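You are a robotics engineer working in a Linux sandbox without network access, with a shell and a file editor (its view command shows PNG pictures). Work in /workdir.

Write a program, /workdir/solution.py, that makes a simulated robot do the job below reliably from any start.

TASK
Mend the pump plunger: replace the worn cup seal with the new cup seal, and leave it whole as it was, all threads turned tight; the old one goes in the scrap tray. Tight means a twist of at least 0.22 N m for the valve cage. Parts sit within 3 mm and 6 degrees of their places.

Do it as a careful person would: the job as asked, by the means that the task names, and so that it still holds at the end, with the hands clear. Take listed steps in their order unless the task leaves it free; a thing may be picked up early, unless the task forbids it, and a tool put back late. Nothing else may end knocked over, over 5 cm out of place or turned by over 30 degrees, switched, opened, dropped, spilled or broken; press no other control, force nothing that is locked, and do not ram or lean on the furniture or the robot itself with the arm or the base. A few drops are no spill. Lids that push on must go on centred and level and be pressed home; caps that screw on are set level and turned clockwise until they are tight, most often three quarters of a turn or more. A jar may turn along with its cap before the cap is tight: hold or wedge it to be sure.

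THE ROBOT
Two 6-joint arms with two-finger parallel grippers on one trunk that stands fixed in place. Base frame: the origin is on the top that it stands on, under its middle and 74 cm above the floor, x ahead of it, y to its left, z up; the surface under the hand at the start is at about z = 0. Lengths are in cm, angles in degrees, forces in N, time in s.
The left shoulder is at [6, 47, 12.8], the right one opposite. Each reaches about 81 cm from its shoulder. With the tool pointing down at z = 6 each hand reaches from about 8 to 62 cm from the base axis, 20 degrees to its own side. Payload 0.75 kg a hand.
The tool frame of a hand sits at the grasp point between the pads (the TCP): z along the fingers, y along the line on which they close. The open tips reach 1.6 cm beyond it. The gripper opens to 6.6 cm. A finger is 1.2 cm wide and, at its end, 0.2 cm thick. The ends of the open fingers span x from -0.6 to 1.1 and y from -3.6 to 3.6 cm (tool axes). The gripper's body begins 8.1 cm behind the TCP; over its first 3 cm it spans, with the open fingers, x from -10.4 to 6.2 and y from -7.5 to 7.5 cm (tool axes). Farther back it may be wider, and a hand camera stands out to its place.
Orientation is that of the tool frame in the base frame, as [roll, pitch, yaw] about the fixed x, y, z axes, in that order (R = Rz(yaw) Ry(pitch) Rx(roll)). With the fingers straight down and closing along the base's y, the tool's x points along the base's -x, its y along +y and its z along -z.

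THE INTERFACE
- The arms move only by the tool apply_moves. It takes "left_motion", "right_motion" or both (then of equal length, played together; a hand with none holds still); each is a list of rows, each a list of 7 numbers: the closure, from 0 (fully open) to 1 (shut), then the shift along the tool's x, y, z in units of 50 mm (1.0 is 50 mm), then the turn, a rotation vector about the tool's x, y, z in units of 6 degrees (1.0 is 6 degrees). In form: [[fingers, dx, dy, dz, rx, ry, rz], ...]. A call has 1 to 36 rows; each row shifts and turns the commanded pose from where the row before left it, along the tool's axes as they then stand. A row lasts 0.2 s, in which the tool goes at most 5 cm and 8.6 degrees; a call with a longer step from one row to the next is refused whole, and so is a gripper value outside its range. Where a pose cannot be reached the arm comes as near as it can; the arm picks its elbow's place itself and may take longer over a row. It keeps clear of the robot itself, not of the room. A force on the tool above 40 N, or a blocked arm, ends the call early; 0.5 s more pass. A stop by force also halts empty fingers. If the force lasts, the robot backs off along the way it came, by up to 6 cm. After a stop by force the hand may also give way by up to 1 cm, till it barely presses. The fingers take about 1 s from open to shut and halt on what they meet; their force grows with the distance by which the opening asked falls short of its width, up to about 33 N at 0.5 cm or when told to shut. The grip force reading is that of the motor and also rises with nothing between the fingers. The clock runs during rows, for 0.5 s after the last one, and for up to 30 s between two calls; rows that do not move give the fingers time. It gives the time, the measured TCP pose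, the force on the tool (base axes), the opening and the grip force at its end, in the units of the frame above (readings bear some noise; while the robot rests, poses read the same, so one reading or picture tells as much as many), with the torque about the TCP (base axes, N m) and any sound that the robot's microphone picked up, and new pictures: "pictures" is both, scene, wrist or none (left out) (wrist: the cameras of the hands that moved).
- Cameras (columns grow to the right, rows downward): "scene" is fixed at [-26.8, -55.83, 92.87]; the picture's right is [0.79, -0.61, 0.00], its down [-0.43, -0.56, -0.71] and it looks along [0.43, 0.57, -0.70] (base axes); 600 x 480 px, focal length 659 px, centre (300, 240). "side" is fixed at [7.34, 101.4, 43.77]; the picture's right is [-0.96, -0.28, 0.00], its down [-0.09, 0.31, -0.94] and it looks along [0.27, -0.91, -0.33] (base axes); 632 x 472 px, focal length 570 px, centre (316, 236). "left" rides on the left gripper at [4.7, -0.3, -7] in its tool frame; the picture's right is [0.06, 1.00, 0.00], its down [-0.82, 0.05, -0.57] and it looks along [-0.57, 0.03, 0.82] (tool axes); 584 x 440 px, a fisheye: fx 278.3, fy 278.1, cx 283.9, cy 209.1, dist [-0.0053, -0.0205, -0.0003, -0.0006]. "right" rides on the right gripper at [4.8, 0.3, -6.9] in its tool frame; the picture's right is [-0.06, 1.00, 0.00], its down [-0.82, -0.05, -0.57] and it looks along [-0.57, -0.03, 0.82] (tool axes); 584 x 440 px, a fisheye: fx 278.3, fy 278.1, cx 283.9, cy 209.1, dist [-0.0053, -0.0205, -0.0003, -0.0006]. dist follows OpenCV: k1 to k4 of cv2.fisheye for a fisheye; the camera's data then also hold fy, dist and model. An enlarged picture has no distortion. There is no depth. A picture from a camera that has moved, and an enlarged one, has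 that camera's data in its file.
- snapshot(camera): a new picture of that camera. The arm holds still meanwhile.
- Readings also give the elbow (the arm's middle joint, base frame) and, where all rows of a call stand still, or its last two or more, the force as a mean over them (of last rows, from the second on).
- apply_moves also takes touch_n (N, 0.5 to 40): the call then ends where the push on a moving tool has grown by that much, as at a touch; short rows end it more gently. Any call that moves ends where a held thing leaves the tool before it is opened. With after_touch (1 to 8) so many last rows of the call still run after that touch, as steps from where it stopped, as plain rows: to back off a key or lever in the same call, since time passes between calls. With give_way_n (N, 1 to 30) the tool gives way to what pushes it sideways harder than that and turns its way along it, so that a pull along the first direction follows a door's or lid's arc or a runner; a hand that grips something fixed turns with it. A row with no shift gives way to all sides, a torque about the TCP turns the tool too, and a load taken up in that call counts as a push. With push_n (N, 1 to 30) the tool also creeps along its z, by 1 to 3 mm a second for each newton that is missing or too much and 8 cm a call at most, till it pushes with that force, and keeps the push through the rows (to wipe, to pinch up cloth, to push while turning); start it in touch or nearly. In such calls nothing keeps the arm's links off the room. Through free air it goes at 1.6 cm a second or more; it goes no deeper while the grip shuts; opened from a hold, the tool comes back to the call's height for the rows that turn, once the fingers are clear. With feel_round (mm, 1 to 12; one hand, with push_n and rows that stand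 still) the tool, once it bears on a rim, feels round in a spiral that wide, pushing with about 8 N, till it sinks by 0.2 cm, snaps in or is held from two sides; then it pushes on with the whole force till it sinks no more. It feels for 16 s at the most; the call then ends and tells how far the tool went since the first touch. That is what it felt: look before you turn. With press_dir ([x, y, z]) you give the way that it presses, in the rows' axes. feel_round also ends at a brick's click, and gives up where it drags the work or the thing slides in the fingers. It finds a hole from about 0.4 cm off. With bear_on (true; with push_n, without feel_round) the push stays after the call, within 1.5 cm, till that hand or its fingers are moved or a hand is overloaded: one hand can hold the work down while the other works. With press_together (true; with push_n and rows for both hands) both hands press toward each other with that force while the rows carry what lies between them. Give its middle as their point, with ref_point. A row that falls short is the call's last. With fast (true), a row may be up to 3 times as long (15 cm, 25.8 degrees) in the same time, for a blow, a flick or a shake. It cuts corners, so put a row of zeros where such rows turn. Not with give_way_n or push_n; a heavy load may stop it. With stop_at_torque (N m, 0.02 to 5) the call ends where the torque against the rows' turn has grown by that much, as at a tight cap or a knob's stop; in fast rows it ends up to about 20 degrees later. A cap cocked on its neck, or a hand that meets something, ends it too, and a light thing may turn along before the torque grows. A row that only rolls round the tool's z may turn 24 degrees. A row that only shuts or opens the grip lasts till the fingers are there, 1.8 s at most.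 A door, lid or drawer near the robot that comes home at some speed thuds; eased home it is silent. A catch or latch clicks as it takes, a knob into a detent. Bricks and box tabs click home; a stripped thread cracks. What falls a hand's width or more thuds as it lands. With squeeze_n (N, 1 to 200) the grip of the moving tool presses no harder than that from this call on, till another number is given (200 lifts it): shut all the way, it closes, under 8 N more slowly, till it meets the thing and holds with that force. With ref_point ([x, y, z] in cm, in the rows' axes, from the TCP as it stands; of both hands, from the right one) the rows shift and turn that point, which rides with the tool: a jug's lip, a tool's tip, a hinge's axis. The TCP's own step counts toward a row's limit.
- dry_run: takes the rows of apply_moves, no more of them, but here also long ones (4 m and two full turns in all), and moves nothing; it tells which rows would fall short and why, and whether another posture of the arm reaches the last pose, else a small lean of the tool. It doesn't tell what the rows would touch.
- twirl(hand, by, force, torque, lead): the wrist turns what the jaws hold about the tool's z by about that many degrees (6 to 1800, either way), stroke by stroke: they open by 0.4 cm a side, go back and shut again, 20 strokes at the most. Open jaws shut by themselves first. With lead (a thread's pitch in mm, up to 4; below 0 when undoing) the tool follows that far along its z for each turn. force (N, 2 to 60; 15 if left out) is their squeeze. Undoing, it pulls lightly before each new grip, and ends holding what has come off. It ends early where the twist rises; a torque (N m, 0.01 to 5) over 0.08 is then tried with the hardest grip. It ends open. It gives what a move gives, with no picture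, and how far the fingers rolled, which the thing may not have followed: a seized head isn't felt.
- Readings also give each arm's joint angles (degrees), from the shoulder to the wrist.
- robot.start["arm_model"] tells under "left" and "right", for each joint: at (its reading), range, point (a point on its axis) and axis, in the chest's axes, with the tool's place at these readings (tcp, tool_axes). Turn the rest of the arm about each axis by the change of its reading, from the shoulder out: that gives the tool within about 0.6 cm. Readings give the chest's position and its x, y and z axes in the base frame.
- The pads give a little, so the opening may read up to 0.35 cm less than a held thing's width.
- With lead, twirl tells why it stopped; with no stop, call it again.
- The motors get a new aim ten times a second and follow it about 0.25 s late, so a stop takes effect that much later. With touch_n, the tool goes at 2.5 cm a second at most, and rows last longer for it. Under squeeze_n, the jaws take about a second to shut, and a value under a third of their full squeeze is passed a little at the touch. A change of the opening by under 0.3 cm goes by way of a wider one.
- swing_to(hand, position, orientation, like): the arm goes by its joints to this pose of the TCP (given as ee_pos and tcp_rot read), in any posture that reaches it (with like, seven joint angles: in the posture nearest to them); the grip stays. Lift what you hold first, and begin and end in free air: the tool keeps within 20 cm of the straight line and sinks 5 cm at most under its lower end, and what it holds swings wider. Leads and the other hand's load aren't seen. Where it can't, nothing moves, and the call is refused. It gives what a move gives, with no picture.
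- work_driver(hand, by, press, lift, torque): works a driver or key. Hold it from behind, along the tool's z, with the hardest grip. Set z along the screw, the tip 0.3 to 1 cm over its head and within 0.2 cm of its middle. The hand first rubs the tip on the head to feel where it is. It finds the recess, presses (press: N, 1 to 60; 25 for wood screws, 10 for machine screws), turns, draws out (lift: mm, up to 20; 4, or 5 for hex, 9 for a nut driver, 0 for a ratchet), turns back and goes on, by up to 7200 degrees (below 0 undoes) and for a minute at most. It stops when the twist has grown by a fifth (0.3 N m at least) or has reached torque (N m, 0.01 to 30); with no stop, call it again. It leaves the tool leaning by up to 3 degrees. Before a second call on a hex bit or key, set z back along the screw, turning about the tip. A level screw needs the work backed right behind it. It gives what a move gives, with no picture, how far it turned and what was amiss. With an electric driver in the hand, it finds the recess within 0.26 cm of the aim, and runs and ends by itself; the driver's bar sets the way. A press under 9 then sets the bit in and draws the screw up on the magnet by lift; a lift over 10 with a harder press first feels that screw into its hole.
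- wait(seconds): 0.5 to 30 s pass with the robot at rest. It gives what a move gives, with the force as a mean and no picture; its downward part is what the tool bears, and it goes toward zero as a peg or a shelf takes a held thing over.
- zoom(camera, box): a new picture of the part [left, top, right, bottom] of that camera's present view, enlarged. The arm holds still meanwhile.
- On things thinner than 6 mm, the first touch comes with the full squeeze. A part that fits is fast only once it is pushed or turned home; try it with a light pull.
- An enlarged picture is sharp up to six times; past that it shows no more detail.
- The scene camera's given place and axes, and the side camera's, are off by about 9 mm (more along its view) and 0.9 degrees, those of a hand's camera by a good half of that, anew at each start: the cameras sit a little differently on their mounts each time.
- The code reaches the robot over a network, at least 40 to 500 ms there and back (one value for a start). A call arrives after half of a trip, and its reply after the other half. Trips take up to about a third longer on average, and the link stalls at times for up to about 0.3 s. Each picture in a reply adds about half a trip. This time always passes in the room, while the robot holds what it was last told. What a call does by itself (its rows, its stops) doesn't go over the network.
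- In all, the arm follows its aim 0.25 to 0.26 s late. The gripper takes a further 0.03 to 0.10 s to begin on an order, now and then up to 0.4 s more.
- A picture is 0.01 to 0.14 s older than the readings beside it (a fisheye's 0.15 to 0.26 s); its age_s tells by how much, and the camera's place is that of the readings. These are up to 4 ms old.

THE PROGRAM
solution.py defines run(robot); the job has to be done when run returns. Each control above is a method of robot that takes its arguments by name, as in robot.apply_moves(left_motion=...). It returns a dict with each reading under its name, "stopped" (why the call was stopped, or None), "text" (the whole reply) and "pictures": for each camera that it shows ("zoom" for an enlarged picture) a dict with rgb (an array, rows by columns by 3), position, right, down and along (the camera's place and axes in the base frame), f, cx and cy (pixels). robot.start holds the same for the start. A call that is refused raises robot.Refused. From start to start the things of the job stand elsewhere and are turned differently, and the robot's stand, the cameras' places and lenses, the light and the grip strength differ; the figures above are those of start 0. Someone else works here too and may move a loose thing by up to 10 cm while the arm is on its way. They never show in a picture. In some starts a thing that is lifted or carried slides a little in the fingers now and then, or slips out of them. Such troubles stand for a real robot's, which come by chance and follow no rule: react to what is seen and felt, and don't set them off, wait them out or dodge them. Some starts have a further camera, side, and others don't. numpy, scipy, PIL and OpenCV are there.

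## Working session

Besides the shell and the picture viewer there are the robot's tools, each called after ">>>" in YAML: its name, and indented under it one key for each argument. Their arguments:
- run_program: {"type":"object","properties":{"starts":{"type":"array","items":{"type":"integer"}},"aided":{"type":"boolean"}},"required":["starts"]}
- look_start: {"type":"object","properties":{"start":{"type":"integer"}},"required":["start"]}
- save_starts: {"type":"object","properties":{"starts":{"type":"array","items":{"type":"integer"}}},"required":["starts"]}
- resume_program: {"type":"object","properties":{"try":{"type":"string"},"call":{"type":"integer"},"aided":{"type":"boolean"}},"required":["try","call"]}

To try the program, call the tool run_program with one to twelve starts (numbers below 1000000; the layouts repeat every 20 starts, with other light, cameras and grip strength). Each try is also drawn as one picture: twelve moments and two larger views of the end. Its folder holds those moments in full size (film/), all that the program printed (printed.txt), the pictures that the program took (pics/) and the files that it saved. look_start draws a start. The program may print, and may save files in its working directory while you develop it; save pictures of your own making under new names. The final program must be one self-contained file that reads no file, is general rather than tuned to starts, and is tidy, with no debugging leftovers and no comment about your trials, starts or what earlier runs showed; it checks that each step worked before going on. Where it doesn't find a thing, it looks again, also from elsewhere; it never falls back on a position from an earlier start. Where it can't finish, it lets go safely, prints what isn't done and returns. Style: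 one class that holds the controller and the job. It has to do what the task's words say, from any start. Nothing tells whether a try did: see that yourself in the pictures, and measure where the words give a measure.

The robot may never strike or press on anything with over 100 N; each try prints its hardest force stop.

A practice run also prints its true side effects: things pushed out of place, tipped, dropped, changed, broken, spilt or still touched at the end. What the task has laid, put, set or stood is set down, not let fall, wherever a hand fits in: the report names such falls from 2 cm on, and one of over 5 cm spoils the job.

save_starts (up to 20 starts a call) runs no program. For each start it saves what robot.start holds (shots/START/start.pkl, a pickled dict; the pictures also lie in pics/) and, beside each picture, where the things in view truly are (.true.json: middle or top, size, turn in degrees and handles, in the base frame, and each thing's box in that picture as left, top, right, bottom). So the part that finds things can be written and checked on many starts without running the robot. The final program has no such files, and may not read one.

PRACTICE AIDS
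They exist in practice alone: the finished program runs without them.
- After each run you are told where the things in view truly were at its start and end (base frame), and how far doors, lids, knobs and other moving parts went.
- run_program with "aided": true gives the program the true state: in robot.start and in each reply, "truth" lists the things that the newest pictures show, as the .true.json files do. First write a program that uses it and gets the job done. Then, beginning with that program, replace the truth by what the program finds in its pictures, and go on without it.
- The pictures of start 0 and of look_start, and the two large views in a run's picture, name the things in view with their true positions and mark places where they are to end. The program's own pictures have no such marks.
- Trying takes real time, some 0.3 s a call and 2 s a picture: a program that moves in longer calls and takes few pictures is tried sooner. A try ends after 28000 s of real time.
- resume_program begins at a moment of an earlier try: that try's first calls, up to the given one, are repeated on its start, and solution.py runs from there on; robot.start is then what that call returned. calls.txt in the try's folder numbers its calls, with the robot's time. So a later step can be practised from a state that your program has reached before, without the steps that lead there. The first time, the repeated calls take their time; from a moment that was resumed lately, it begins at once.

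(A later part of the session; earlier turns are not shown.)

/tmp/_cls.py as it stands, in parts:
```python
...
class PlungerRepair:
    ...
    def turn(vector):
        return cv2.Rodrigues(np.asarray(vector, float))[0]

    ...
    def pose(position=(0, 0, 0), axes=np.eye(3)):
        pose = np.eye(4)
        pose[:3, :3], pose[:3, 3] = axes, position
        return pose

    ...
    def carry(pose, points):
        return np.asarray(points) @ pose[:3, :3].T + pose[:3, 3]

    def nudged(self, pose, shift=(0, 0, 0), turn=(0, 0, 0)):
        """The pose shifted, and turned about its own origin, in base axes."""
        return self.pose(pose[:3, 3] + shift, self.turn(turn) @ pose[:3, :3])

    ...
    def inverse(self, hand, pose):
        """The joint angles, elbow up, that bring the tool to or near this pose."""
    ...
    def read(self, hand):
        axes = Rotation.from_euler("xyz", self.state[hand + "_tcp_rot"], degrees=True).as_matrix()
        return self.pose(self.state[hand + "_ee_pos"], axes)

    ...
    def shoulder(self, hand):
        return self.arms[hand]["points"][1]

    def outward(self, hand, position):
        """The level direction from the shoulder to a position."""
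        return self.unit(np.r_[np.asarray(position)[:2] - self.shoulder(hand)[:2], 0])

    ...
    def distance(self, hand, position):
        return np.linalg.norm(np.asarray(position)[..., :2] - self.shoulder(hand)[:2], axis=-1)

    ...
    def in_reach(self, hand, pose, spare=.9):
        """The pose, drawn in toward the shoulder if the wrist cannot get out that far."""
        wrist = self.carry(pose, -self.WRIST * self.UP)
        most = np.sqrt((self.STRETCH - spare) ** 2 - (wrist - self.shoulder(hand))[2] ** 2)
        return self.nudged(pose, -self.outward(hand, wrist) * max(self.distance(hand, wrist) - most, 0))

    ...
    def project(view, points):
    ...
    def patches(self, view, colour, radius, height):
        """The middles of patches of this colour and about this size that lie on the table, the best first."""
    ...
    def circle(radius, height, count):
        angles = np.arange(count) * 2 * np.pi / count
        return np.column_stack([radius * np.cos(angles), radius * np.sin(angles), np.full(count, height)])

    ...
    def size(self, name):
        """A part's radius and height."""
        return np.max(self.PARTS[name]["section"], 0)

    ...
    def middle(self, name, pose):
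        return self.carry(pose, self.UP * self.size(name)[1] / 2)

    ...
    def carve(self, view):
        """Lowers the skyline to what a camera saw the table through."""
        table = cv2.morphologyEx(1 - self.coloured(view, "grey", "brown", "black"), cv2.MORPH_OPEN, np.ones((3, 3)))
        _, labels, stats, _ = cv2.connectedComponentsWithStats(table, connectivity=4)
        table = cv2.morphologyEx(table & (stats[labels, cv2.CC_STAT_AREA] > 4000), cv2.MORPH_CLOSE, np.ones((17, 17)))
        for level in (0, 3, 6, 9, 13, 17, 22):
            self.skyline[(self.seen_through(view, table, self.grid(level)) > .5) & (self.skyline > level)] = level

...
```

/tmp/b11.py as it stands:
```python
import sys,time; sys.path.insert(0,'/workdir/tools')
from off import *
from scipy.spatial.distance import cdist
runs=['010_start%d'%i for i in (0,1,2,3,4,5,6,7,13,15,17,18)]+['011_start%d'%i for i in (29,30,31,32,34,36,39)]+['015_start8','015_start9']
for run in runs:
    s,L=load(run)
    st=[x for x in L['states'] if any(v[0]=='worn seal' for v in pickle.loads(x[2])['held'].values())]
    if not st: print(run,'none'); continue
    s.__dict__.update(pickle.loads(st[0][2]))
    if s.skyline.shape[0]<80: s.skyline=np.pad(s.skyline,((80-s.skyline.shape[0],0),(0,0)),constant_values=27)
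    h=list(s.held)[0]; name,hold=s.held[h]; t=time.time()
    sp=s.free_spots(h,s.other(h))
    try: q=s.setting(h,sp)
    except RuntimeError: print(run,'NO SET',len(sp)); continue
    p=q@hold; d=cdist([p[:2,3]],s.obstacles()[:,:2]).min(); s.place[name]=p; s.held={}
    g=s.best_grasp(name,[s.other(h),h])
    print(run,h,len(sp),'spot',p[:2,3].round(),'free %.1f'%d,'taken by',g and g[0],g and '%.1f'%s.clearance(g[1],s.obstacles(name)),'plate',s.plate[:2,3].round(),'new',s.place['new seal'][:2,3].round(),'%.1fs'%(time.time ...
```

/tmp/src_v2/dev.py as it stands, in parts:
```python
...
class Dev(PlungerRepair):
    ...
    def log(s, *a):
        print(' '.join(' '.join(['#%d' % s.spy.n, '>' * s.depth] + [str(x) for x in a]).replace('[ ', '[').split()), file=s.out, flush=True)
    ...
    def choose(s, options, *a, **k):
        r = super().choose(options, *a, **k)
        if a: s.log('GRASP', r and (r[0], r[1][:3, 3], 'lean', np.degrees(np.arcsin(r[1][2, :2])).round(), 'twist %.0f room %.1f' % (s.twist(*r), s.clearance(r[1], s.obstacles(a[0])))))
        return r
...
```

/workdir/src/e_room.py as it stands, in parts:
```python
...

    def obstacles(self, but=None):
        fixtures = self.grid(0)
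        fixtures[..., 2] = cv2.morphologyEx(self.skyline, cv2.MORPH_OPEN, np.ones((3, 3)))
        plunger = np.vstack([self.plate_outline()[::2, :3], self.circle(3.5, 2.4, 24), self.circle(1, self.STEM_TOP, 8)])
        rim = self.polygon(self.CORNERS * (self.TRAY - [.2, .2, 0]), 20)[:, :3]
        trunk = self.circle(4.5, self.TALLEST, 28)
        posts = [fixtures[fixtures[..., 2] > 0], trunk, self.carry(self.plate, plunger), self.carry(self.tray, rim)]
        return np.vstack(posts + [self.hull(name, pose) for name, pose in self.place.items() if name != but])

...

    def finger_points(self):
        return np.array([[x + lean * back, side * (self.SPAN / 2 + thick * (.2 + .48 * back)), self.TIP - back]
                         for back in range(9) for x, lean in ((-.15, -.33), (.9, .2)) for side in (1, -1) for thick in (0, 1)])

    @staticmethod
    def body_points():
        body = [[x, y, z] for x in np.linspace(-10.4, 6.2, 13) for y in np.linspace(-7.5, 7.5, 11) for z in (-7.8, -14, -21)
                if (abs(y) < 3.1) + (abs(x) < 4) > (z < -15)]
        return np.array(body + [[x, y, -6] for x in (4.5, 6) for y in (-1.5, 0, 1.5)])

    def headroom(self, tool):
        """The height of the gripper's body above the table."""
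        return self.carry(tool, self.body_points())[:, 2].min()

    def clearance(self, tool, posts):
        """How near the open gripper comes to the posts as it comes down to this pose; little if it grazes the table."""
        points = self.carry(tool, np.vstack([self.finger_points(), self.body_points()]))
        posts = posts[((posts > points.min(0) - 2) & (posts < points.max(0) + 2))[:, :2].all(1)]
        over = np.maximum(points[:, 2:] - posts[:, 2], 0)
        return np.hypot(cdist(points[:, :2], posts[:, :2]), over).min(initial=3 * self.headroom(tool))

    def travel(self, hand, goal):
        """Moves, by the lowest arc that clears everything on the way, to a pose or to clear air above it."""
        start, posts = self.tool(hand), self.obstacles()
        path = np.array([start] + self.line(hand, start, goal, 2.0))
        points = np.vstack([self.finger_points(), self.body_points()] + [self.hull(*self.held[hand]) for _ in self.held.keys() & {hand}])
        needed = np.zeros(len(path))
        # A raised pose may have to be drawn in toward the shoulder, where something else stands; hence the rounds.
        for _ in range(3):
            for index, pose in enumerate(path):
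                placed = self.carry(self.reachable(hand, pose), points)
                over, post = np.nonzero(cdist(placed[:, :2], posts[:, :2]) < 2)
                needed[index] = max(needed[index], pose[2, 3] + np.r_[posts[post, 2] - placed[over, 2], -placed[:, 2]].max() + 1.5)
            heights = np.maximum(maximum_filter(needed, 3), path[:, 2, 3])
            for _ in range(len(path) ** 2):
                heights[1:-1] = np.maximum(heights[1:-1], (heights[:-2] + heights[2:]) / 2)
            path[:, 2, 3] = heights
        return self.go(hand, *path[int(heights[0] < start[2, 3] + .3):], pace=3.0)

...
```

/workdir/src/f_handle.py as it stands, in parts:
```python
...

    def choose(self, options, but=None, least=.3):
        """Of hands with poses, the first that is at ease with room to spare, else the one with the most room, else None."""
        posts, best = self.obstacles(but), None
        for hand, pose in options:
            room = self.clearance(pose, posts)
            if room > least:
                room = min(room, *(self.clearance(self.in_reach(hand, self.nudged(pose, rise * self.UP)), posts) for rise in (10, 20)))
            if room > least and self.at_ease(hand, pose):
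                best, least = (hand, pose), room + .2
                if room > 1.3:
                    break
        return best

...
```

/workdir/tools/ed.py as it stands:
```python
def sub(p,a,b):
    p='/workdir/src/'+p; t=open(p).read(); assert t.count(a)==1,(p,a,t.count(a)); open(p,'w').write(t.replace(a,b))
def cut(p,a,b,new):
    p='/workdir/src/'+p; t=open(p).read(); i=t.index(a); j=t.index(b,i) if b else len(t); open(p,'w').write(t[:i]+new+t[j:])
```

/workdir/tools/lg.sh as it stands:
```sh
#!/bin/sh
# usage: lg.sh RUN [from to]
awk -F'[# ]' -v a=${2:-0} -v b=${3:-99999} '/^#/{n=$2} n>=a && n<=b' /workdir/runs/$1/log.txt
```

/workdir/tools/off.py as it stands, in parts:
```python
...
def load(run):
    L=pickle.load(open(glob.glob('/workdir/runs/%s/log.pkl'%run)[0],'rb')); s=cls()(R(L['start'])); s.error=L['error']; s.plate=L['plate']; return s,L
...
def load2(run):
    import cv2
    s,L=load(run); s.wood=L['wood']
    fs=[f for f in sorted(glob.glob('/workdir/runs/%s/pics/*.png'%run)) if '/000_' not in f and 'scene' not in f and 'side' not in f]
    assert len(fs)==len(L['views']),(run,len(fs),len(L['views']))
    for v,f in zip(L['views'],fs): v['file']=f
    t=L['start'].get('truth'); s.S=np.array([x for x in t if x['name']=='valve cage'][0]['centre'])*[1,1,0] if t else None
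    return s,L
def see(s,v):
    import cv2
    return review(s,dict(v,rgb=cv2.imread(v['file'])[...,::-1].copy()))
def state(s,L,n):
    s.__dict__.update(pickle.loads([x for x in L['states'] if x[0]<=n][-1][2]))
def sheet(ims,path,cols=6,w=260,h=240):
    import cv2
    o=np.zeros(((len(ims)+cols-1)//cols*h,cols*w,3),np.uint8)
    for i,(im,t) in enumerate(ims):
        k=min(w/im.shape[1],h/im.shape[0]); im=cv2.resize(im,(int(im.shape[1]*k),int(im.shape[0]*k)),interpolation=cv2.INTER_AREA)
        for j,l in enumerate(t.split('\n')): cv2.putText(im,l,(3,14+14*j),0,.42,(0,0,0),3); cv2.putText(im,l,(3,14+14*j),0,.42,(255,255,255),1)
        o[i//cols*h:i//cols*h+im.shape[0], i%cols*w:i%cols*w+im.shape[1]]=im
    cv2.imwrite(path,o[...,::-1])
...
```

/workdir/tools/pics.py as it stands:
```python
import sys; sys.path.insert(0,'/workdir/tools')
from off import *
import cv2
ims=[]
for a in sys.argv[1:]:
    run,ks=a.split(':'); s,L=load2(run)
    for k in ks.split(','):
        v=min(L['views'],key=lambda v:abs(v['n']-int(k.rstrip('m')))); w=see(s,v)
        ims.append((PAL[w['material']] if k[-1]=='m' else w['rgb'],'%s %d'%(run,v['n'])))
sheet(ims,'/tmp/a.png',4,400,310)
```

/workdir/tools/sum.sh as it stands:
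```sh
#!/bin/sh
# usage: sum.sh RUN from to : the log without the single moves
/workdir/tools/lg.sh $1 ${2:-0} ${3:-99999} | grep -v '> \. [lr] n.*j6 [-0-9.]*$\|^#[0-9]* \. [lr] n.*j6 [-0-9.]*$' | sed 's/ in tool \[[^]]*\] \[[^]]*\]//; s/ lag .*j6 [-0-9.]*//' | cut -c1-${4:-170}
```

View /tmp/a.png

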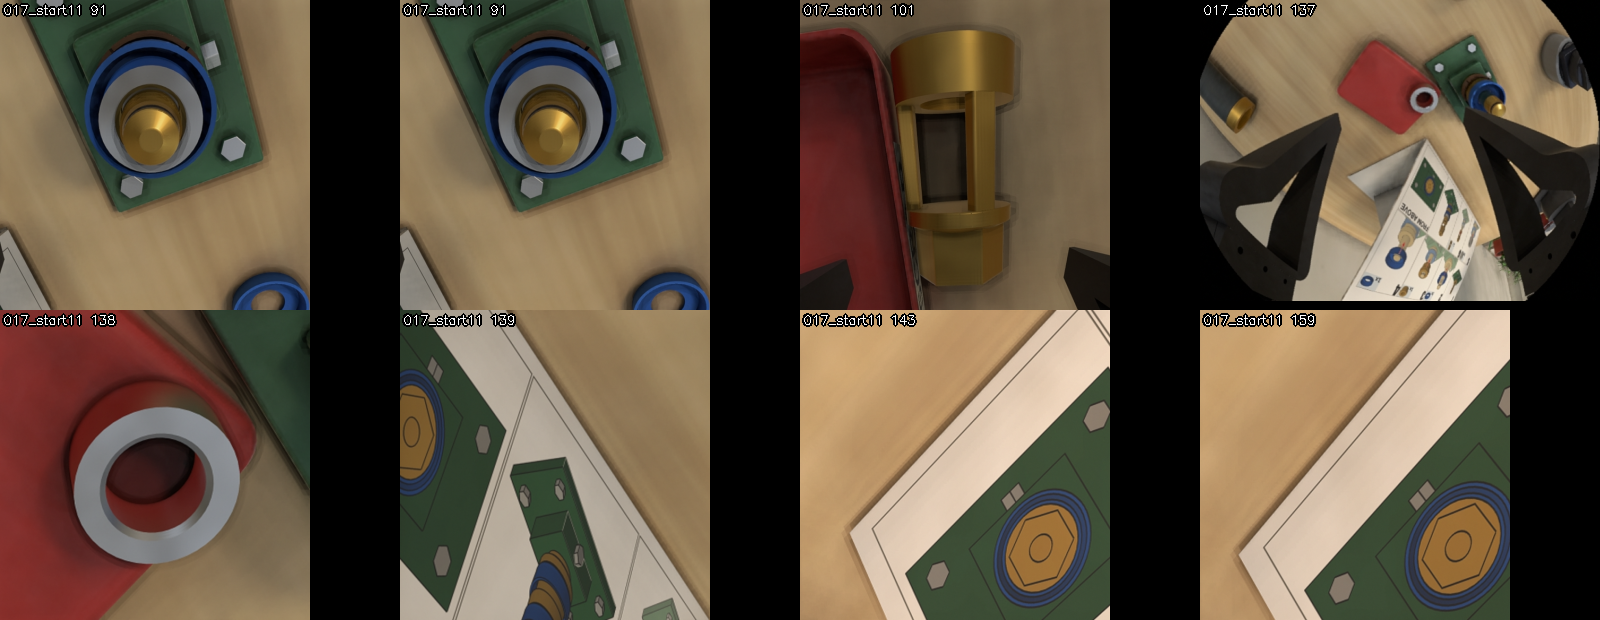

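```bash
cd /workdir; python3 tools/pics.py 017_start11:93,101,109,113,118,121,129,137; tools/lg.sh 017_start11 98 121 | cut -c1-175; python3 - <<'E'
import pickle
L=pickle.load(open('/workdir/runs/017_start11/log.pkl','rb'))
for v in L['views']:
    if 85<v['n']<140: print(v['n'],[(t.get('centre'),t.get('tilt')) for t in v['truth'] if t['name']=='scrap tray'],[t.get('top') for t in v['truth'] if t['name']=='scrap'])
E
```

```text
#98 >>>> FIT valve cage NONE score 0.39 share 0.39/129 | true [20.1 -24.28 1.93] tilt 91
#98 >>>> FIT valve cage NONE score 0.43 share 0.43/465 | true [20.1 -24.28 1.93] tilt 91
#98 > PICK_LOOSE valve cage
#98 >> GRASP ('right', array([20.91, -21.23, 2.28]), 'lean', array([11., 0.]), 'twist 16 room 1.4')
#99 >> . r n10 t253 [21.08 -21.12 6.64] tilt [-2.1 -10.1] lag [-0.14 -0.25 -0.36] F [-0.2, 0.8, 6.1] Mz -0.09 op 6.6 0.0 j6 -12.1
#100 >> . r n2 t255 [20.99 -21.28 6.38] tilt [-2.4 -10.4] lag [-0.25 -0.25 -0.2 ] F [-0.9, -0.4, 2.7] Mz 0.07 op 6.6 0.0 j6 -12.1
#101 >> FIT valve cage [19.13 -27.64 1.74] tilt 91 in tool [5.62 0.2 5.8 ] [-57. -0.] score 0.58 share 0.70/7 | err [-0.1 0.09 -0.28] true tilt 91
#101 >> GRIP_AT right valve cage [20.77 -21.17 2.41]
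#102 >>> . r n5 t258 [20.91 -21.02 4.76] tilt [-2.5 -10.2] lag [-0.35 -0.19 -0.35] F [0.9, 2.0, 5.2] Mz 0.0 op 6.6 0.0 j6 -11.4
#103 >>> . r n5 t260 [20.83 -21.08 2.97] tilt [-2.5 -10.7] lag [-0.27 -0.17 -0.36] F [1.4, 1.2, 6.5] Mz -0.06 op 6.6 0.0 j6 -10.7
#104 >>> . r n2 t261 [20.84 -21.09 2.45] tilt [-2.5 -10.7] lag [-0.27 -0.23 -0.37] F [0.8, 0.2, 5.8] Mz -0.05 op 6.6 0.0 j6 -10.7
#105 >>> . r n2 t262 [20.78 -21.18 2.33] tilt [-2.7 -11. ] lag [-0.26 -0.22 -0.27] F [-2.3, -2.7, 1.6] Mz 0.04 op 6.6 0.1 j6 -10.7
#106 >>> . r n2 t264 [20.84 -21.16 2.34] tilt [-2.5 -10.9] lag [0. 0.09 0.26] F [-1.8, -0.9, -1.5] Mz -0.02 op 3.75 32.1 j6 -10.8
#108 >>> . r n4 t267 [20.81 -21.24 3.57] tilt [-2.7 -11.2] lag [0.05 0.41 1.06] F [1.4, 0.7, -11.3] Mz 0.04 op 3.69 32.0 j6 -10.9
#109 > FIT valve cage [18.76 -27.64 3.08] tilt 90 in tool [6.5 0.33 1.85] [-56. -1.] score 0.67 share 0.73/42 | err [0.02 0.06 -0.18] true tilt 90
#110 > SET_DOWN right
#110 >> SETTING right
#110 >> = setting [13.59 -20.42 6.74]
#111 >> . r n27 t279 [13.78 -20.34 8.65] tilt [49.7 26.4] lag [-0.18 -0.17 -0.08] F [-1.2, 2.8, 1.4] Mz -0.14 op 3.59 32.0 j6 163.3
#112 >> . r n2 t280 [13.76 -20.47 8.06] tilt [49.6 26.5] lag [-0.28 -0.18 -0.1 ] F [-0.3, 2.2, 1.9] Mz -0.12 op 3.6 32.3 j6 164.9
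#113 >> FIT valve cage [14.04 -19.76 1.35] tilt 3 in tool [6.56 0.57 1.85] [-56. -4.] score 0.60 share 0.68/42 | err [0.12 0.06 0.06] true tilt 4
#115 >> . r n3 t286 [13.78 -20.17 7.33] tilt [46.2 31.8] lag [-0.11 -0.16 0.08] F [-3.1, 2.0, 0.3] Mz -0.17 op 3.5 29.5 j6 166.7
#116 >> . r n4 t288 [13.8 -20.14 7.08] tilt [46.4 32. ] lag [-0.18 -0.4 -0.89] F [4.5, -2.4, 22.8] Mz -0.01 op 3.37 32.2 j6 168.4
#116 >> LEAVE right [13.69 -20.32 6.82]
#116 >>> RELEASE right
#117 >>>> . r n2 t289 [13.99 -20.16 6.99] tilt [46.5 31.8] lag [-0.21 0.07 0.21] F [0.3, -2.2, -4.2] Mz -0.04 op 6.53 0.2 j6 168.6
#117 >>> = release valve cage
#118 >>> FIT valve cage [13.86 -19.59 0.14] tilt 1 in tool [6.79 0.92 1.43] [-56. -4.] score 0.59 share 0.72/7 | err [0.19 0.07 0.06] true tilt 0
#119 >>> . r n4 t292 [13.75 -20.18 10.38] tilt [46.4 31.6] lag [-0.25 -0.09 0.24] F [-2.0, 6.0, -10.4] Mz -0.04 op 6.53 0.0 j6 155.6
#119 MOVE pressure ring table
#119 > PICK_OFF_STEM pressure ring
#119 >> LOOK_DOWN_STEM pressure ring
#120 >>> . r n22 t298 [20.69 -5.16 16.02] tilt [0.5 0.1] lag [-0.06 -0.05 -0.26] F [1.1, 2.9, 4.4] Mz 0.01 op 6.53 0.1 j6 1.3
#121 >>> FIT pressure ring [20.55 -5.22 7.46] tilt 0 in tool [0.13 0.06 8.57] [0. -0.] score 0.95 share 0.95/1 | err [-0.06 -0.04 0.23] true tilt 0
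#121 >> GRIP_AT right pressure ring [20.71 -4.91 10.13]
91 [([27.5, -23.2, 1.4], 0)] [[27.5, -23.2, 0.4]]
93 [([27.5, -23.2, 1.4], 0)] [[27.5, -23.2, 0.4]]
94 [([27.5, -23.2, 1.4], 0)] [[27.5, -23.2, 0.4]]
95 [([27.5, -23.2, 1.4], 0)] [[27.5, -23.2, 0.4]]
96 [([27.5, -23.2, 1.4], 0)] [[27.5, -23.2, 0.4]]
97 [([27.5, -23.2, 1.4], 0)] [[27.5, -23.2, 0.4]]
98 [([27.5, -23.2, 1.4], 0)] [[27.5, -23.2, 0.4]]
101 [([27.5, -23.2, 1.4], 0)] [[27.5, -23.2, 0.4]]
109 [([27.0, -23.0, 2.0], 7)] [[26.9, -23.0, 1.0]]
113 [([18.3, -25.2, 7.6], 90)] [[19.1, -24.6, 7.7]]
118 [([18.8, -24.7, 6.5], 90)] [[19.6, -24.0, 6.5]]
121 [([31.6, -11.6, 1.4], 180)] [[31.6, -11.6, 2.4]]
129 [([31.6, -11.6, 1.4], 180)] [[31.6, -11.6, 2.4]]
137 [([31.6, -11.6, 1.4], 180)] [[31.6, -11.6, 2.4]]
138 [([31.6, -11.6, 1.4], 180)] [[31.6, -11.6, 2.4]]
139 [([31.6, -11.6, 1.4], 180)] [[31.6, -11.6, 2.4]]
```

View /tmp/a.png

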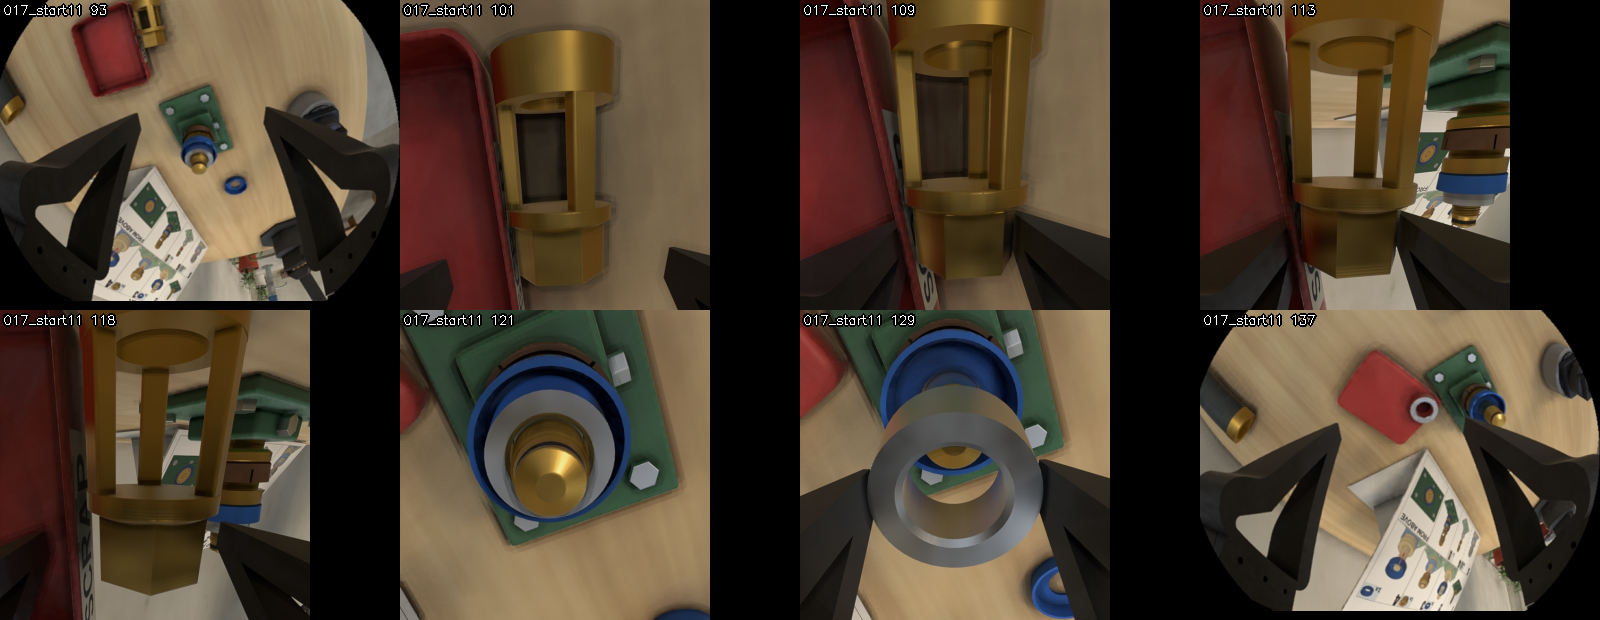

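```bash
cd /workdir; n=$(grep 'DROP worn' runs/017_start6/log.txt | cut -d' ' -f1 | tr -d '#'); tools/sum.sh 017_start6 $n $((n+45)) 140 | head -40; echo;  n=$(grep 'DROP sound' runs/017_start16/log.txt | cut -d' ' -f1 | tr -d '#'); tools/sum.sh 017_start16 $n $((n+130)) 140 | grep -v "RELEASE\|= release\|SETTING\|SEARCH" | head -70
```

```text
#177 >> DROP worn seal [-7.24 -14.86 14.59]
#180 > RELEASE right
#181 > = release worn seal
#181 > FIND worn seal
#181 >> SEARCH worn seal
#182 >>> SPOT_PART right worn seal
#184 >>>> FIT worn seal [ 7.54 -20.56 2.87] tilt 179 score 0.57 share 0.57/95 | err [0.07 0.37 -0.57] true tilt 51
#184 >>>> FIT worn seal [ 7.79 -20.61 2.44] tilt 53 score 0.94 share 0.94/15 | err [-0.01 -0.12 0.13] true tilt 51
#184 > PICK_LOOSE worn seal
#184 >> GRASP ('right', array([ 7.23, -21.76, 3.89]), 'lean', array([-35., 23.]), 'twist -70 room 0.7')
#192 >> FIT worn seal [ 7.83 -20.47 2.39] tilt 52 score 0.89 share 0.89/1 | err [0.03 0.04 0.09] true tilt 51
#193 >> GRIP_AT right worn seal [ 7.24 -21.58 3.87]
#201 > FIT worn seal [ 8.03 -20.45 3.9 ] tilt 53 score 0.92 share 0.92/1 | err [0.13 0.04 -0.01] true tilt 51
#202 > SCRAP right
#204 >> SPOT_TRAY 0.5
#204 >> TRAY [ 6. -25.25 0. ] [array([ 6.09, -25.14, 0.44])]
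#204 >> SET_DOWN right
#204 >>> SETTING right
#204 >>> = setting [ 5.52 -25.27 2.26]
#207 >>> FIT worn seal [ 5.93 -25.21 1.91] tilt 1 score 0.92 share 0.92/1 | err [0.03 -0.07 -0.03] true tilt 2
#210 >>> LEAVE right [ 5.57 -25.26 2.18]
#210 >>>> RELEASE right
#211 >>>> = release worn seal
#212 >>>> FIT worn seal [ 6.27 -25.53 0.5 ] tilt 0 score 0.99 share 0.99/1 | err [0.08 -0.08 0.07] true tilt 0
#213 MOVE new seal stem
#213 > PICK_LOOSE new seal
#213 >> GRASP ('left', array([16.1 , 19.52, 2.5 ]), 'lean', array([-1., -1.]), 'twist 6 room 25.2')
#217 >> FIT new seal [15.89 19.78 0.12] tilt 0 score 0.99 share 0.99/1 | err [-0.07 0.08 0.08] true tilt 0
#217 >> GRIP_AT left new seal [16.02 19.53 2.07]

#349 >> DROP sound seal [4.77 3.87 13.36]
#353 > FIND sound seal
#353 >> LOOK_DOWN_STEM sound seal
#355 >>> FIT sound seal NONE score 0.06 share 0.47/4 | true [25.17 5.18 4.56] tilt 0 | true [17.91 -40.34 2.56] tilt 84
#355 >> = look_down_stem False
#356 >>> SPOT_PART left sound seal
#357 >>> = spot_part False
#358 >>> SPOT_PART left sound seal
#360 >>>> FIT sound seal NONE score 0.12 share 0.54/23 | true [25.17 5.18 4.56] tilt 0 | true [17.91 -40.34 2.56] tilt 84
#360 >>> = spot_part False
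#361 >>> SPOT_PART left sound seal
#362 >>> = spot_part False
#363 >>> SPOT_PART left sound seal
#365 >>>> FIT sound seal NONE score 0.21 share 0.42/23 | true [25.17 5.18 4.56] tilt 0 | true [17.91 -40.34 2.56] tilt 84
#366 >>>> FIT sound seal [17.84 -41.29 1.63] tilt 85 score 0.95 share 0.95/19 | err [0.11 -1.61 -0.87] true tilt 84 BAD
#366 >>> = spot_part False
#368 >>> SPOT_PART right sound seal
#369 >>> = spot_part False
#371 >>> SPOT_PART left sound seal
#373 >>>> FIT sound seal [17.48 -41.88 1.66] tilt 86 score 0.93 share 0.93/6 | err [-0.13 -0.9 -0.86] true tilt 85 BAD
#373 >>> = spot_part False
#375 >>> SPOT_PART right sound seal
#377 >>>> FIT sound seal NONE score 0.33 share 0.53/41 | true [25.17 5.18 4.56] tilt 0 | true [17.91 -40.34 2.56] tilt 85
#377 >>>> FIT sound seal NONE score 0.32 share 0.60/179 | true [25.17 5.18 4.56] tilt 0 | true [17.91 -40.34 2.56] tilt 85
#377 >>> = spot_part False
#379 >>> SPOT_PART left sound seal
#380 >>> = spot_part False
#382 >>> SPOT_PART right sound seal
#384 >>>> FIT sound seal [25.32 5.39 2.24] tilt 86 score 0.47 share 0.58/83 | err [-0.07 0.87 -2.27] true tilt 0 BAD
#384 >>>> FIT sound seal [25.37 5.46 2.28] tilt 90 score 0.49 share 0.67/203 | err [-0.05 0.93 -2.27] true tilt 0 BAD
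#384 >>> = spot_part False
#386 >>> SPOT_PART left sound seal
#387 >>> = spot_part False
#389 >>> SPOT_PART right sound seal
#391 >>>> FIT sound seal [24.17 6.25 2.04] tilt 85 score 0.45 share 0.49/83 | err [-0.31 1.1 -2.45] true tilt 0 BAD
#391 >>>> FIT sound seal NONE score 0.36 share 0.59/203 | true [25.17 5.18 4.56] tilt 0 | true [17.91 -40.34 2.56] tilt 85
#392 >>>> FIT sound seal [17.78 -39.62 2.38] tilt 85 score 0.95 share 0.95/19 | err [0.04 0.05 -0.11] true tilt 85
#392 > PICK_LOOSE sound seal
#392 >> GRASP ('right', array([17.97, -39.54, 3.16]), 'lean', array([-53., -15.]), 'twist -88 room 0.8')
#405 >> FIT sound seal [17.74 -39.62 2.28] tilt 84 score 0.85 share 0.85/7 | err [-0. 0.04 -0.2 ] true tilt 85
#412 >> GRIP_AT right sound seal [17.93 -39.55 3.06]
#414 >> = grip_at False
#414 > = pick_loose False
#414 > FIND sound seal
#415 >>> SPOT_PART right sound seal
#417 >>>> FIT sound seal [17.68 -39.82 2.44] tilt 85 score 0.87 share 0.87/89 | err [-0.05 -0.26 -0.06] true tilt 85
#417 > PICK_LOOSE sound seal
#417 >> GRASP ('right', array([17.94, -39.89, 3.31]), 'lean', array([-43., -15.]), 'twist -94 room 0.6')
#423 >> FIT sound seal [17.74 -39.56 2.33] tilt 84 score 0.91 share 0.91/1 | err [0.01 0.01 -0.16] true tilt 85
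#433 >> GRIP_AT right sound seal [17.99 -39.61 3.2 ]
#435 >> = grip_at False
#435 > = pick_loose False
#435 > FIND sound seal
#436 >>> SPOT_PART right sound seal
#438 >>>> FIT sound seal [17.68 -39.83 2.44] tilt 85 score 0.87 share 0.87/89 | err [-0.06 -0.27 -0.05] true tilt 85
#438 > PICK_LOOSE sound seal
#438 >> GRASP ('right', array([17.93, -39.9 , 3.31]), 'lean', array([-43., -15.]), 'twist -93 room 0.6')
#444 >> FIT sound seal [17.72 -39.55 2.33] tilt 84 score 0.91 share 0.91/1 | err [-0.02 0.02 -0.15] true tilt 85
#456 >> GRIP_AT right sound seal [17.97 -39.6 3.2 ]
#460 >> = grip_at False
#460 > = pick_loose False
#460 > FIND sound seal
#461 >>> SPOT_PART right sound seal
#463 >>>> FIT sound seal [17.68 -39.85 2.45] tilt 86 score 0.87 share 0.87/89 | err [-0.06 -0.28 -0.06] true tilt 85
#463 > PICK_LOOSE sound seal
#463 >> GRASP ('right', array([17.94, -39.92, 3.31]), 'lean', array([-43., -15.]), 'twist -94 room 0.6')
#469 >> FIT sound seal [17.75 -39.56 2.29] tilt 84 score 0.88 share 0.88/1 | err [0.02 0.01 -0.2 ] true tilt 85
#475 >> GRIP_AT right sound seal [18. -39.62 3.16]
#477 >> = grip_at False
#477 > = pick_loose False
```

```bash
cd /workdir; cat > /tmp/sk.py <<'E'
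import sys; sys.path.insert(0,'/workdir/tools')
from off import *
import cv2
ims=[]
for run in ['016_start%d'%i for i in (9,11,12,13,14,16,19,25,23)]+['017_start%d'%i for i in (2,6,18)]:
    s,L=load(run); st=[x for x in L['states'] if x[1]=='move'][0]; s.__dict__.update(pickle.loads(st[2]))
    sk=cv2.morphologyEx(s.skyline, cv2.MORPH_OPEN, np.ones((3, 3)))
    im=cv2.applyColorMap(np.uint8(sk*9),cv2.COLORMAP_JET)[...,::-1].copy(); im=cv2.resize(im,None,fx=4,fy=4,interpolation=0)
    for p in (s.shoulder('left'),s.shoulder('right'),s.plate[:3,3],s.tray[:3,3],s.place['new seal'][:3,3]): cv2.circle(im,(int((p[1]+52)*4),int((p[0]+14)*4)),6,(255,255,255),-1)
    ims.append((im[::-1,::-1].copy(),run))
sheet(ims,'/tmp/a.png',4,400,310)
E
python3 /tmp/sk.py
```

```text
(no output)
```

View /tmp/a.png

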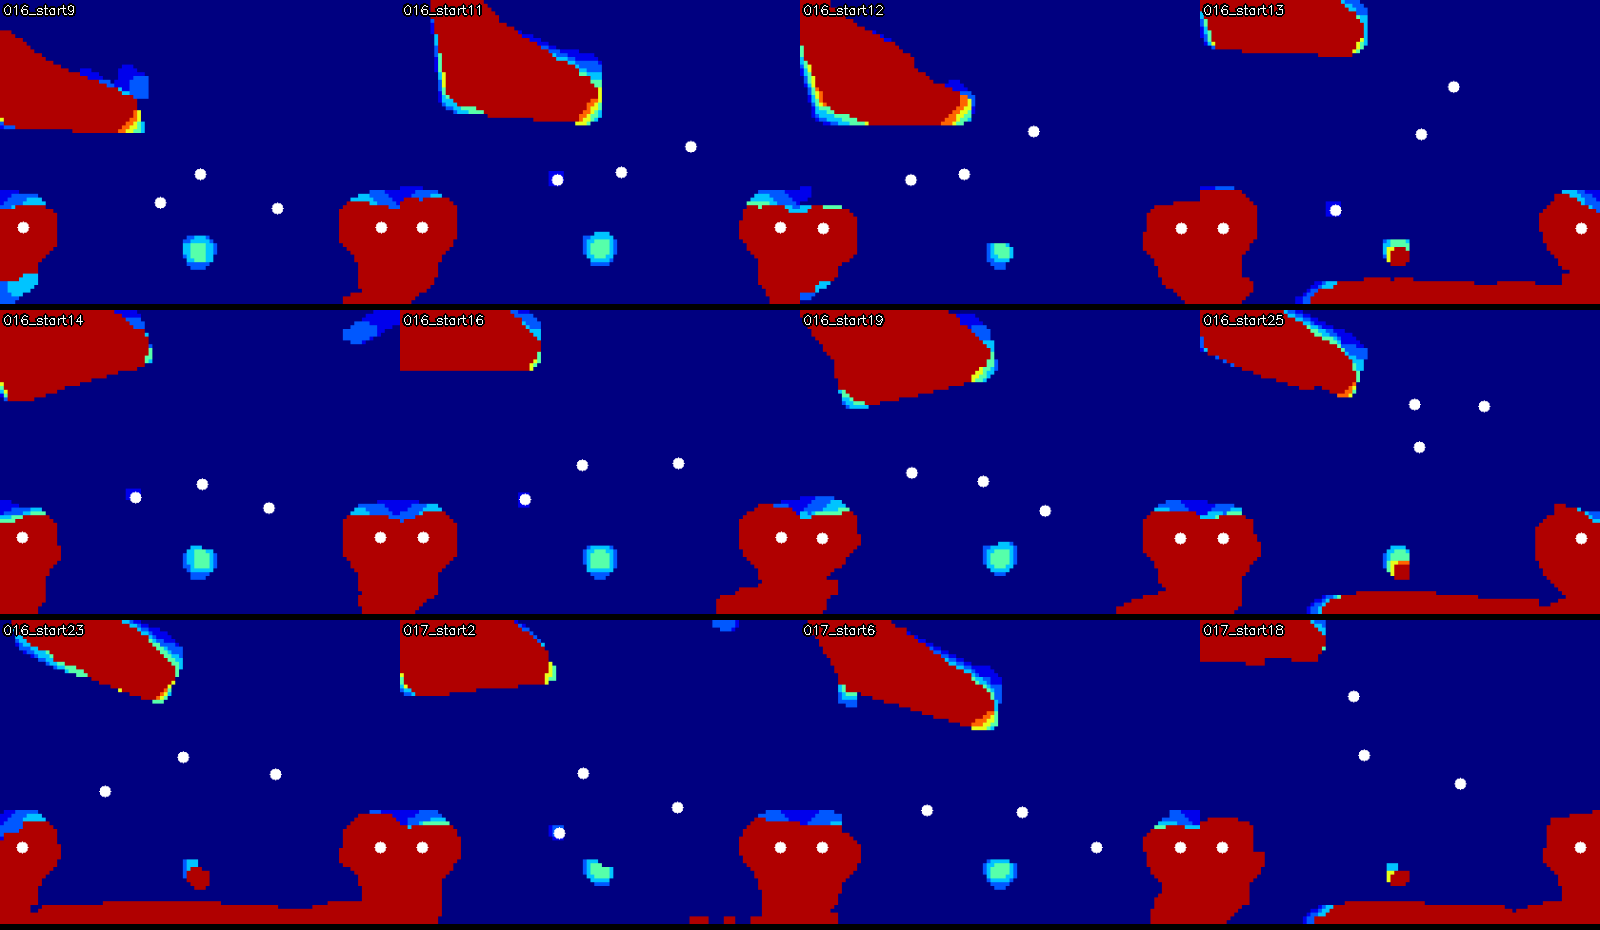

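```bash
cd /workdir/tools; python3 - <<'E'
from ed import *
sub('e_room.py','''        posts = [fixtures[fixtures[..., 2] > 0], trunk,''','''        if but:
            fixtures[np.linalg.norm((fixtures - self.middle(but, self.place[but]))[..., :2], axis=2) < 3.2] = 0
        posts = [fixtures[fixtures[..., 2] > 0], trunk,''')
sub('e_room.py','''    def obstacles(self, but=None):
''','''    def obstacles(self, but=None):
        """All that stands on the table, but for one part."""
''')
cut('e_room.py','    def finger_points','    @staticmethod\n    def body_points','''    def finger_points(self):
        """The open fingers and the gap between their ends, in the tool's frame."""
        points = []
        for back in range(9):
            inner, outer = self.SPAN / 2, self.SPAN / 2 + .2 + .48 * back
            for y in (-outer, *np.linspace(-inner, inner, 15 if back < 2 else 2), outer):
                points += [[-.15 - .33 * back, y, self.TIP - back], [.9 + .2 * back, y, self.TIP - back]]
        return np.array(points)

''')
cut('e_room.py','    def clearance','    def travel','''    def arm_points(self, hand, tool):
        """The underside of the arm, from the wrist to past the elbow, with the tool at this pose."""
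        arm, wrist = self.arms[hand], self.carry(tool, -self.WRIST * self.UP)
        elbow, turns = arm["points"][2], arm["axes"] * (self.inverse(hand, tool) - arm["at"])[:, None]
        for joint in (1, 0):
            elbow = arm["points"][joint] + self.turn(turns[joint]) @ (elbow - arm["points"][joint])
        spine = np.vstack([np.linspace(wrist, elbow, 16), np.linspace(elbow, self.shoulder(hand), 16)[:6]]) - 3.5 * self.UP
        spine, across = spine[self.distance(hand, spine) > 18], np.cross(self.UP, self.outward(hand, wrist))
        return np.vstack([spine + side * across for side in (-3.5, 0, 3.5)])

    @staticmethod
    def nearness(points, posts):
        posts = posts[((posts > points.min(0) - 2) & (posts < points.max(0) + 2))[:, :2].all(1)]
        return np.hypot(cdist(points[:, :2], posts[:, :2]), np.maximum(points[:, 2:] - posts[:, 2], 0)).min(initial=2)

    def clearance(self, hand, tool, posts, least=0):
        """How near the open gripper and the arm come to the posts on their way down to this pose; little if they graze the table.

        The reckoning ends once it falls under least."""
        room, gripper = 3 * self.headroom(tool), np.vstack([self.finger_points(), self.body_points()])
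        for rise in (0, 10, 20):
            if room > least:
                room = min(room, self.nearness(self.carry(self.in_reach(hand, self.nudged(tool, rise * self.UP)), gripper), posts))
        return min(room, self.nearness(self.arm_points(hand, tool), posts)) if room > least else room

''')
cut('f_handle.py','            room = self.clearance(pose, posts)','            if room > least and self.at_ease','''            room = self.clearance(hand, pose, posts, least)
''')
sub('f_handle.py','but=None, least=.3','but=None, least=.4')
sub('dev.py','s.clearance(r[1], s.obstacles(a[0]))','s.clearance(*r, s.obstacles(a[0]))')
E
cd ..; sed -i 's/s.clearance(g\[1\],/s.clearance(*g,/' /tmp/b11.py; sed -i 's/s.clearance(g,/s.clearance(h,g,/; s/\[:600:15\]//' /tmp/b10.py; cat /tmp/b4.py; cat /tmp/b5.py
```

```text
# general search on every zoom of a fallen part; stores all hypotheses
import sys,time; sys.path.insert(0,'/workdir/tools')
from off import *
from multiprocessing import Pool
def job(run):
    s,L=load2(run); res=[]; rng=np.random.default_rng(1)
    for v in L['views']:
        if 'case' in v and v['case'][3]=='zoom':
            name,c,tilt,_=v['case']
            if not eval(sys.argv[1]): continue
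            w=see(s,v); t=time.time()
            if np.hypot(*(c-s.plate[:3,3])[:2])<1: continue
            px=s.project(w,c+s.circle(2.5,0,8))
            if not s.framed(w,px).all() or s.behind_fingers(w,c+s.circle(2.,0,8)).mean()>.2: continue
            r=s.fit_loose(w,name,c+rng.normal(0,.7,3)*[1,1,0]); s.tried=[r+(s.colour_share(w,name,r[1])[0],len(s.part_outline(w,name,r[1])))]
            res.append((run,v['n'],name,c,tilt,s.tried,time.time()-t,w['pose'][:3,3]))
    return res
if __name__=='__main__':
    import cv2; cv2.setNumThreads(1)
    res=sum(Pool(2).map(job,[r.split('/')[-1] for r in sorted(glob.glob('/workdir/runs/012_*'))],1),[])
    pickle.dump(res,open('/tmp/b4.pkl','wb')); print(len(res),np.mean([r[6] for r in res]),len(res[0][5]))
import pickle,numpy as np,sys
np.set_printoptions(precision=1,suppress=True,linewidth=200)
H={'valve cage':7.1,'spacer':2.6,'pressure ring':2}
res=pickle.load(open('/tmp/b4.pkl','rb')); n=0
for run,k,name,c,tilt,tried,t,eye in res:
    err=lambda p:p[:3,3]+p[:3,2]*H.get(name,1.4)/2-c
    def ok(x):
        p=x[1]; tl=np.degrees(np.arccos(np.clip(p[2,2],-1,1))); e=err(p)
        d=abs(tl-tilt) if 'ring' not in name else min(abs(tl-tilt),abs(180-tl-tilt))
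        return d<12 and np.linalg.norm(e)<1.3
    def f(x): return 'tilt %3d sc %.2f e%s'%(np.degrees(np.arccos(np.clip(x[1][2,2],-1,1))),x[0],err(x[1]))
    key=lambda x:x[0]
    good=[x for x in tried if ok(x)]; bad=[x for x in tried if not ok(x)]
    g=max(good,key=key) if good else None; b=max(bad,key=key) if bad else None
    if len(sys.argv)>1 or g is None or (b and key(g)<key(b)) or g[0]<.62:
        n+=1; print(run[9:],k,name[:8],tilt,'d%.0f'%np.linalg.norm(eye-c),'| G',f(g) if g else None,'| B',f(b) if b else None)
print(n,len(res))
import collections
g=collections.defaultdict(list)
for run,k,name,c,tilt,tried,t,eye in res: g[name[-4:],'up' if tilt<5 else 'inv' if tilt>175 else 'lie' if 70<tilt<95 else 'lean'].append([tried[0][0],tried[0][2],tried[0][3],t])
np.set_printoptions(precision=2)
for k in sorted(g): print(k,len(g[k]),'min',np.min(g[k],0),'median',np.median(g[k],0))
```

```bash
cd /workdir; cat > /tmp/b12.py <<'E'
import sys; sys.path.insert(0,'/workdir/tools')
from off import *
from scipy.spatial.distance import cdist
import re
for run in sorted(r.split('/')[-1] for r in glob.glob('/workdir/runs/01[57]_*')):
    s,L=load2(run); txt=open(f'/workdir/runs/{run}/log.txt').read()
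    for m in list(re.finditer(r'#(\d+) >* FIT ([a-z ]+) \[([^]]*)\] tilt (\d+).*score (0\.[6-9]\d).*BAD',txt))[:5]:
        n,name=int(m[1]),m[2]; v=[v for v in L['views'] if v['n']==n][0]
        if 'spot_part' not in v['by']: print(run,n,name,m[5],v['by'][-3:]); continue
        state(s,L,n); wv=[v for v in L['views'] if v['n']<n and v.get('model')=='fisheye'][-1]; w=see(s,wv); s.carve(w); z=see(s,v)
        r,h=s.size(name); sp=s.patches(w,s.PARTS[name]['colour'],r+.3,min(h,3)*.6)[:6]
        sp=sp[np.argmin(np.linalg.norm(s.project(z,sp)-np.array(z['rgb'].shape[1::-1])/2,axis=1))]
        P=s.obstacles(); P=P[P[:,2]>16.5]
        print(run,n,name,m[3],m[4],m[5],'spot',sp,'to tall %.1f'%cdist([sp[:2]],P[:,:2]).min())
E
python3 /tmp/b12.py
```

```text
015_start1 115 valve cage 47.49 15.89 4.5  118 0.67 spot [46.4 20.4  1.8] to tall 0.6
015_start3 113 pressure ring 44.48 10.18 2.2  86 0.74 spot [44.4 10.   1.2] to tall 0.6
015_start3 113 pressure ring 42.45 11.87 1.34 54 0.77 spot [44.4 10.   1.2] to tall 0.6
015_start5 436 valve cage 58.78 -25.52 6.11 124 0.60 spot [ 65.6 -27.2   1.8] to tall 40.0
017_start11 138 pressure ring 28.03 -7.26 1.7  26 0.62 spot [28.4 -7.2  1.2] to tall 11.6
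017_start11 139 pressure ring 32.46 7.74 2.45 75 0.90 spot [34.4 12.8  1.2] to tall 0.4
017_start11 143 pressure ring 31.8 3.58 3.77 74 0.81 spot [33.6  4.   1.2] to tall 0.4
017_start11 155 pressure ring 0.63 ['pick_loose', 'check_part', 'look_at']
017_start11 159 pressure ring 31.8 3.51 3.71 74 0.81 spot [33.6  4.   1.2] to tall 0.4
017_start13 134 valve cage 62.77 -27.94 1.17 36 0.60 spot [ 65.6 -28.    1.8] to tall 39.0
017_start13 135 valve cage 56.33 16.12 3.03 92 0.92 spot [57.6 17.6  1.8] to tall 0.6
017_start13 141 valve cage 56.78 17.24 2.5  91 0.60 spot [57.6 15.2  1.8] to tall 0.4
017_start13 141 valve cage 56.83 17.24 2.45 91 0.61 spot [57.6 15.2  1.8] to tall 0.4
017_start13 153 valve cage -5.04 -32.2 1.67 92 0.86 spot [ -4.4 -28.8   1.8] to tall 6.8
017_start16 230 new seal 20.81 10.84 3.08 179 0.72 spot [20.8  10.8   0.84] to tall 18.9
017_start16 366 sound seal 17.84 -41.29 1.63 85 0.95 spot [ 18.   -45.6    0.84] to tall 5.6
017_start16 373 sound seal 17.48 -41.88 1.66 86 0.93 spot [ 18.   -44.4    0.84] to tall 5.2
017_start2 100 valve cage 53.78 19.18 3.45 91 0.62 spot [56.4 17.6  1.8] to tall 0.6
017_start2 100 valve cage 53.16 16.85 4.35 127 0.86 spot [56.4 17.6  1.8] to tall 0.6
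017_start2 106 valve cage 61.94 -16.37 3.27 92 0.80 spot [ 62.  -16.8   1.8] to tall 30.9
017_start2 106 valve cage 58.91 -20.43 4.84 117 0.77 spot [ 62.  -16.8   1.8] to tall 30.9
017_start2 153 pressure ring -1.97 1.9 1.49 90 0.70 spot [-0.4  3.2  1.2] to tall 1.3
017_start7 48 new seal 16.45 26.33 2.23 169 0.83 spot [17.2  25.6   0.84] to tall 14.0
017_start7 52 new seal 16.56 27.5 -0.52 1 0.92 spot [16.8  27.6   0.84] to tall 12.2
017_start9 159 spacer 58.48 -19.05 2.72 61 0.94 spot [ 55.6  -21.6    1.56] to tall 41.1
```

```bash
cd /workdir; tools/sum.sh 017_start2 105 118 150|grep FIT; tools/sum.sh 017_start9 158 168 150 | grep FIT; tools/sum.sh 017_start16 228 240 150| grep FIT; tools/sum.sh 017_start7 46 54 150; python3 tools/pics.py 017_start2:106 017_start9:159 017_start16:230 017_start7:47,48,51,52 017_start13:134
```

```text
#105 >>>> FIT valve cage NONE score 0.28 share 0.55/69 | true [19.48 34.52 1.92] tilt 91
#105 >>>> FIT valve cage NONE score 0.41 share 0.59/465 | true [19.48 34.52 1.92] tilt 91
#106 >>>> FIT valve cage [61.94 -16.37 3.27] tilt 92 score 0.80 share 0.80/141 | err [41.87 -54.39 1.25] true tilt 91 BAD
#106 >>>> FIT valve cage [58.91 -20.43 4.84] tilt 117 score 0.77 share 0.77/465 | err [42.13 -53.31 1.29] true tilt 91 BAD
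#109 >>>> FIT valve cage NONE score 0.26 share 0.34/69 | true [19.48 34.52 1.92] tilt 91
#109 >>>> FIT valve cage [53.03 14.46 1.63] tilt 83 score 0.45 share 0.50/447 | err [32.42 -16.73 0.13] true tilt 91 BAD
#110 >>>> FIT valve cage [18.44 37.95 1.78] tilt 91 score 0.72 share 0.72/141 | err [0.06 0.05 -0.22] true tilt 91
#110 >>>> FIT valve cage [18.47 37.91 1.83] tilt 91 score 0.70 share 0.70/465 | err [0.09 0.01 -0.17] true tilt 91
#113 >> FIT valve cage [18.53 37.94 2.04] tilt 93 score 0.72 share 0.72/7 | err [0.19 0.06 -0.04] true tilt 91
#158 >>>> FIT spacer [36.71 2.55 2.04] tilt 75 score 0.91 share 0.91/8 | err [-0.16 0.04 0.18] true tilt 75
#159 >>>> FIT spacer NONE score 0.41 share 0.41/82 | true [36.99 3.76 2.2 ] tilt 75
#159 >>>> FIT spacer [58.48 -19.05 2.72] tilt 61 score 0.94 share 0.94/184 | err [21.01 -23.83 1.16] true tilt 75 BAD
#160 >>>> FIT spacer NONE score 0.43 share 0.46/76 | true [36.99 3.76 2.2 ] tilt 75
#160 >>>> FIT spacer NONE score 0.42 share 0.46/197 | true [36.99 3.76 2.2 ] tilt 75
#163 >>>> FIT spacer [37.03 2.54 1.56] tilt 74 score 0.93 share 0.93/30 | err [0.14 0.03 -0.27] true tilt 75
#166 >> FIT spacer [36.82 2.47 1.75] tilt 74 score 0.89 share 0.89/1 | err [-0.04 -0.04 -0.1 ] true tilt 75
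#230 >>>> FIT new seal [20.81 10.84 3.08] tilt 179 score 0.72 share 0.72/95 | err [-0.13 0.07 0.82] true tilt 22 BAD
#230 >>>> FIT new seal [21.12 10.62 1.11] tilt 22 score 0.94 share 0.94/3 | err [-0.06 -0.01 0.2 ] true tilt 22
#233 >> FIT new seal [21.22 10.71 0.96] tilt 23 score 0.93 share 0.93/1 | err [0.04 0.08 0.05] true tilt 22
#46 >> SPOT_PART left new seal
#48 >>> FIT new seal [16.47 26.51 0.48] tilt 1 score 0.80 share 1.00/83 | err [0.05 -0.11 0.39] true tilt 0
#48 >>> FIT new seal [16.45 26.33 2.23] tilt 169 score 0.83 share 0.93/203 | err [0.06 -0.14 0.75] true tilt 0 BAD
#48 >> = spot_part False
#50 >> SPOT_PART right new seal
#52 >>> FIT new seal [16.56 27.5 -0.52] tilt 1 score 0.92 share 0.92/1 | err [0.13 0.9 -0.61] true tilt 0 BAD
#52 >> = spot_part False
#54 >> SPOT_PART left new seal
```

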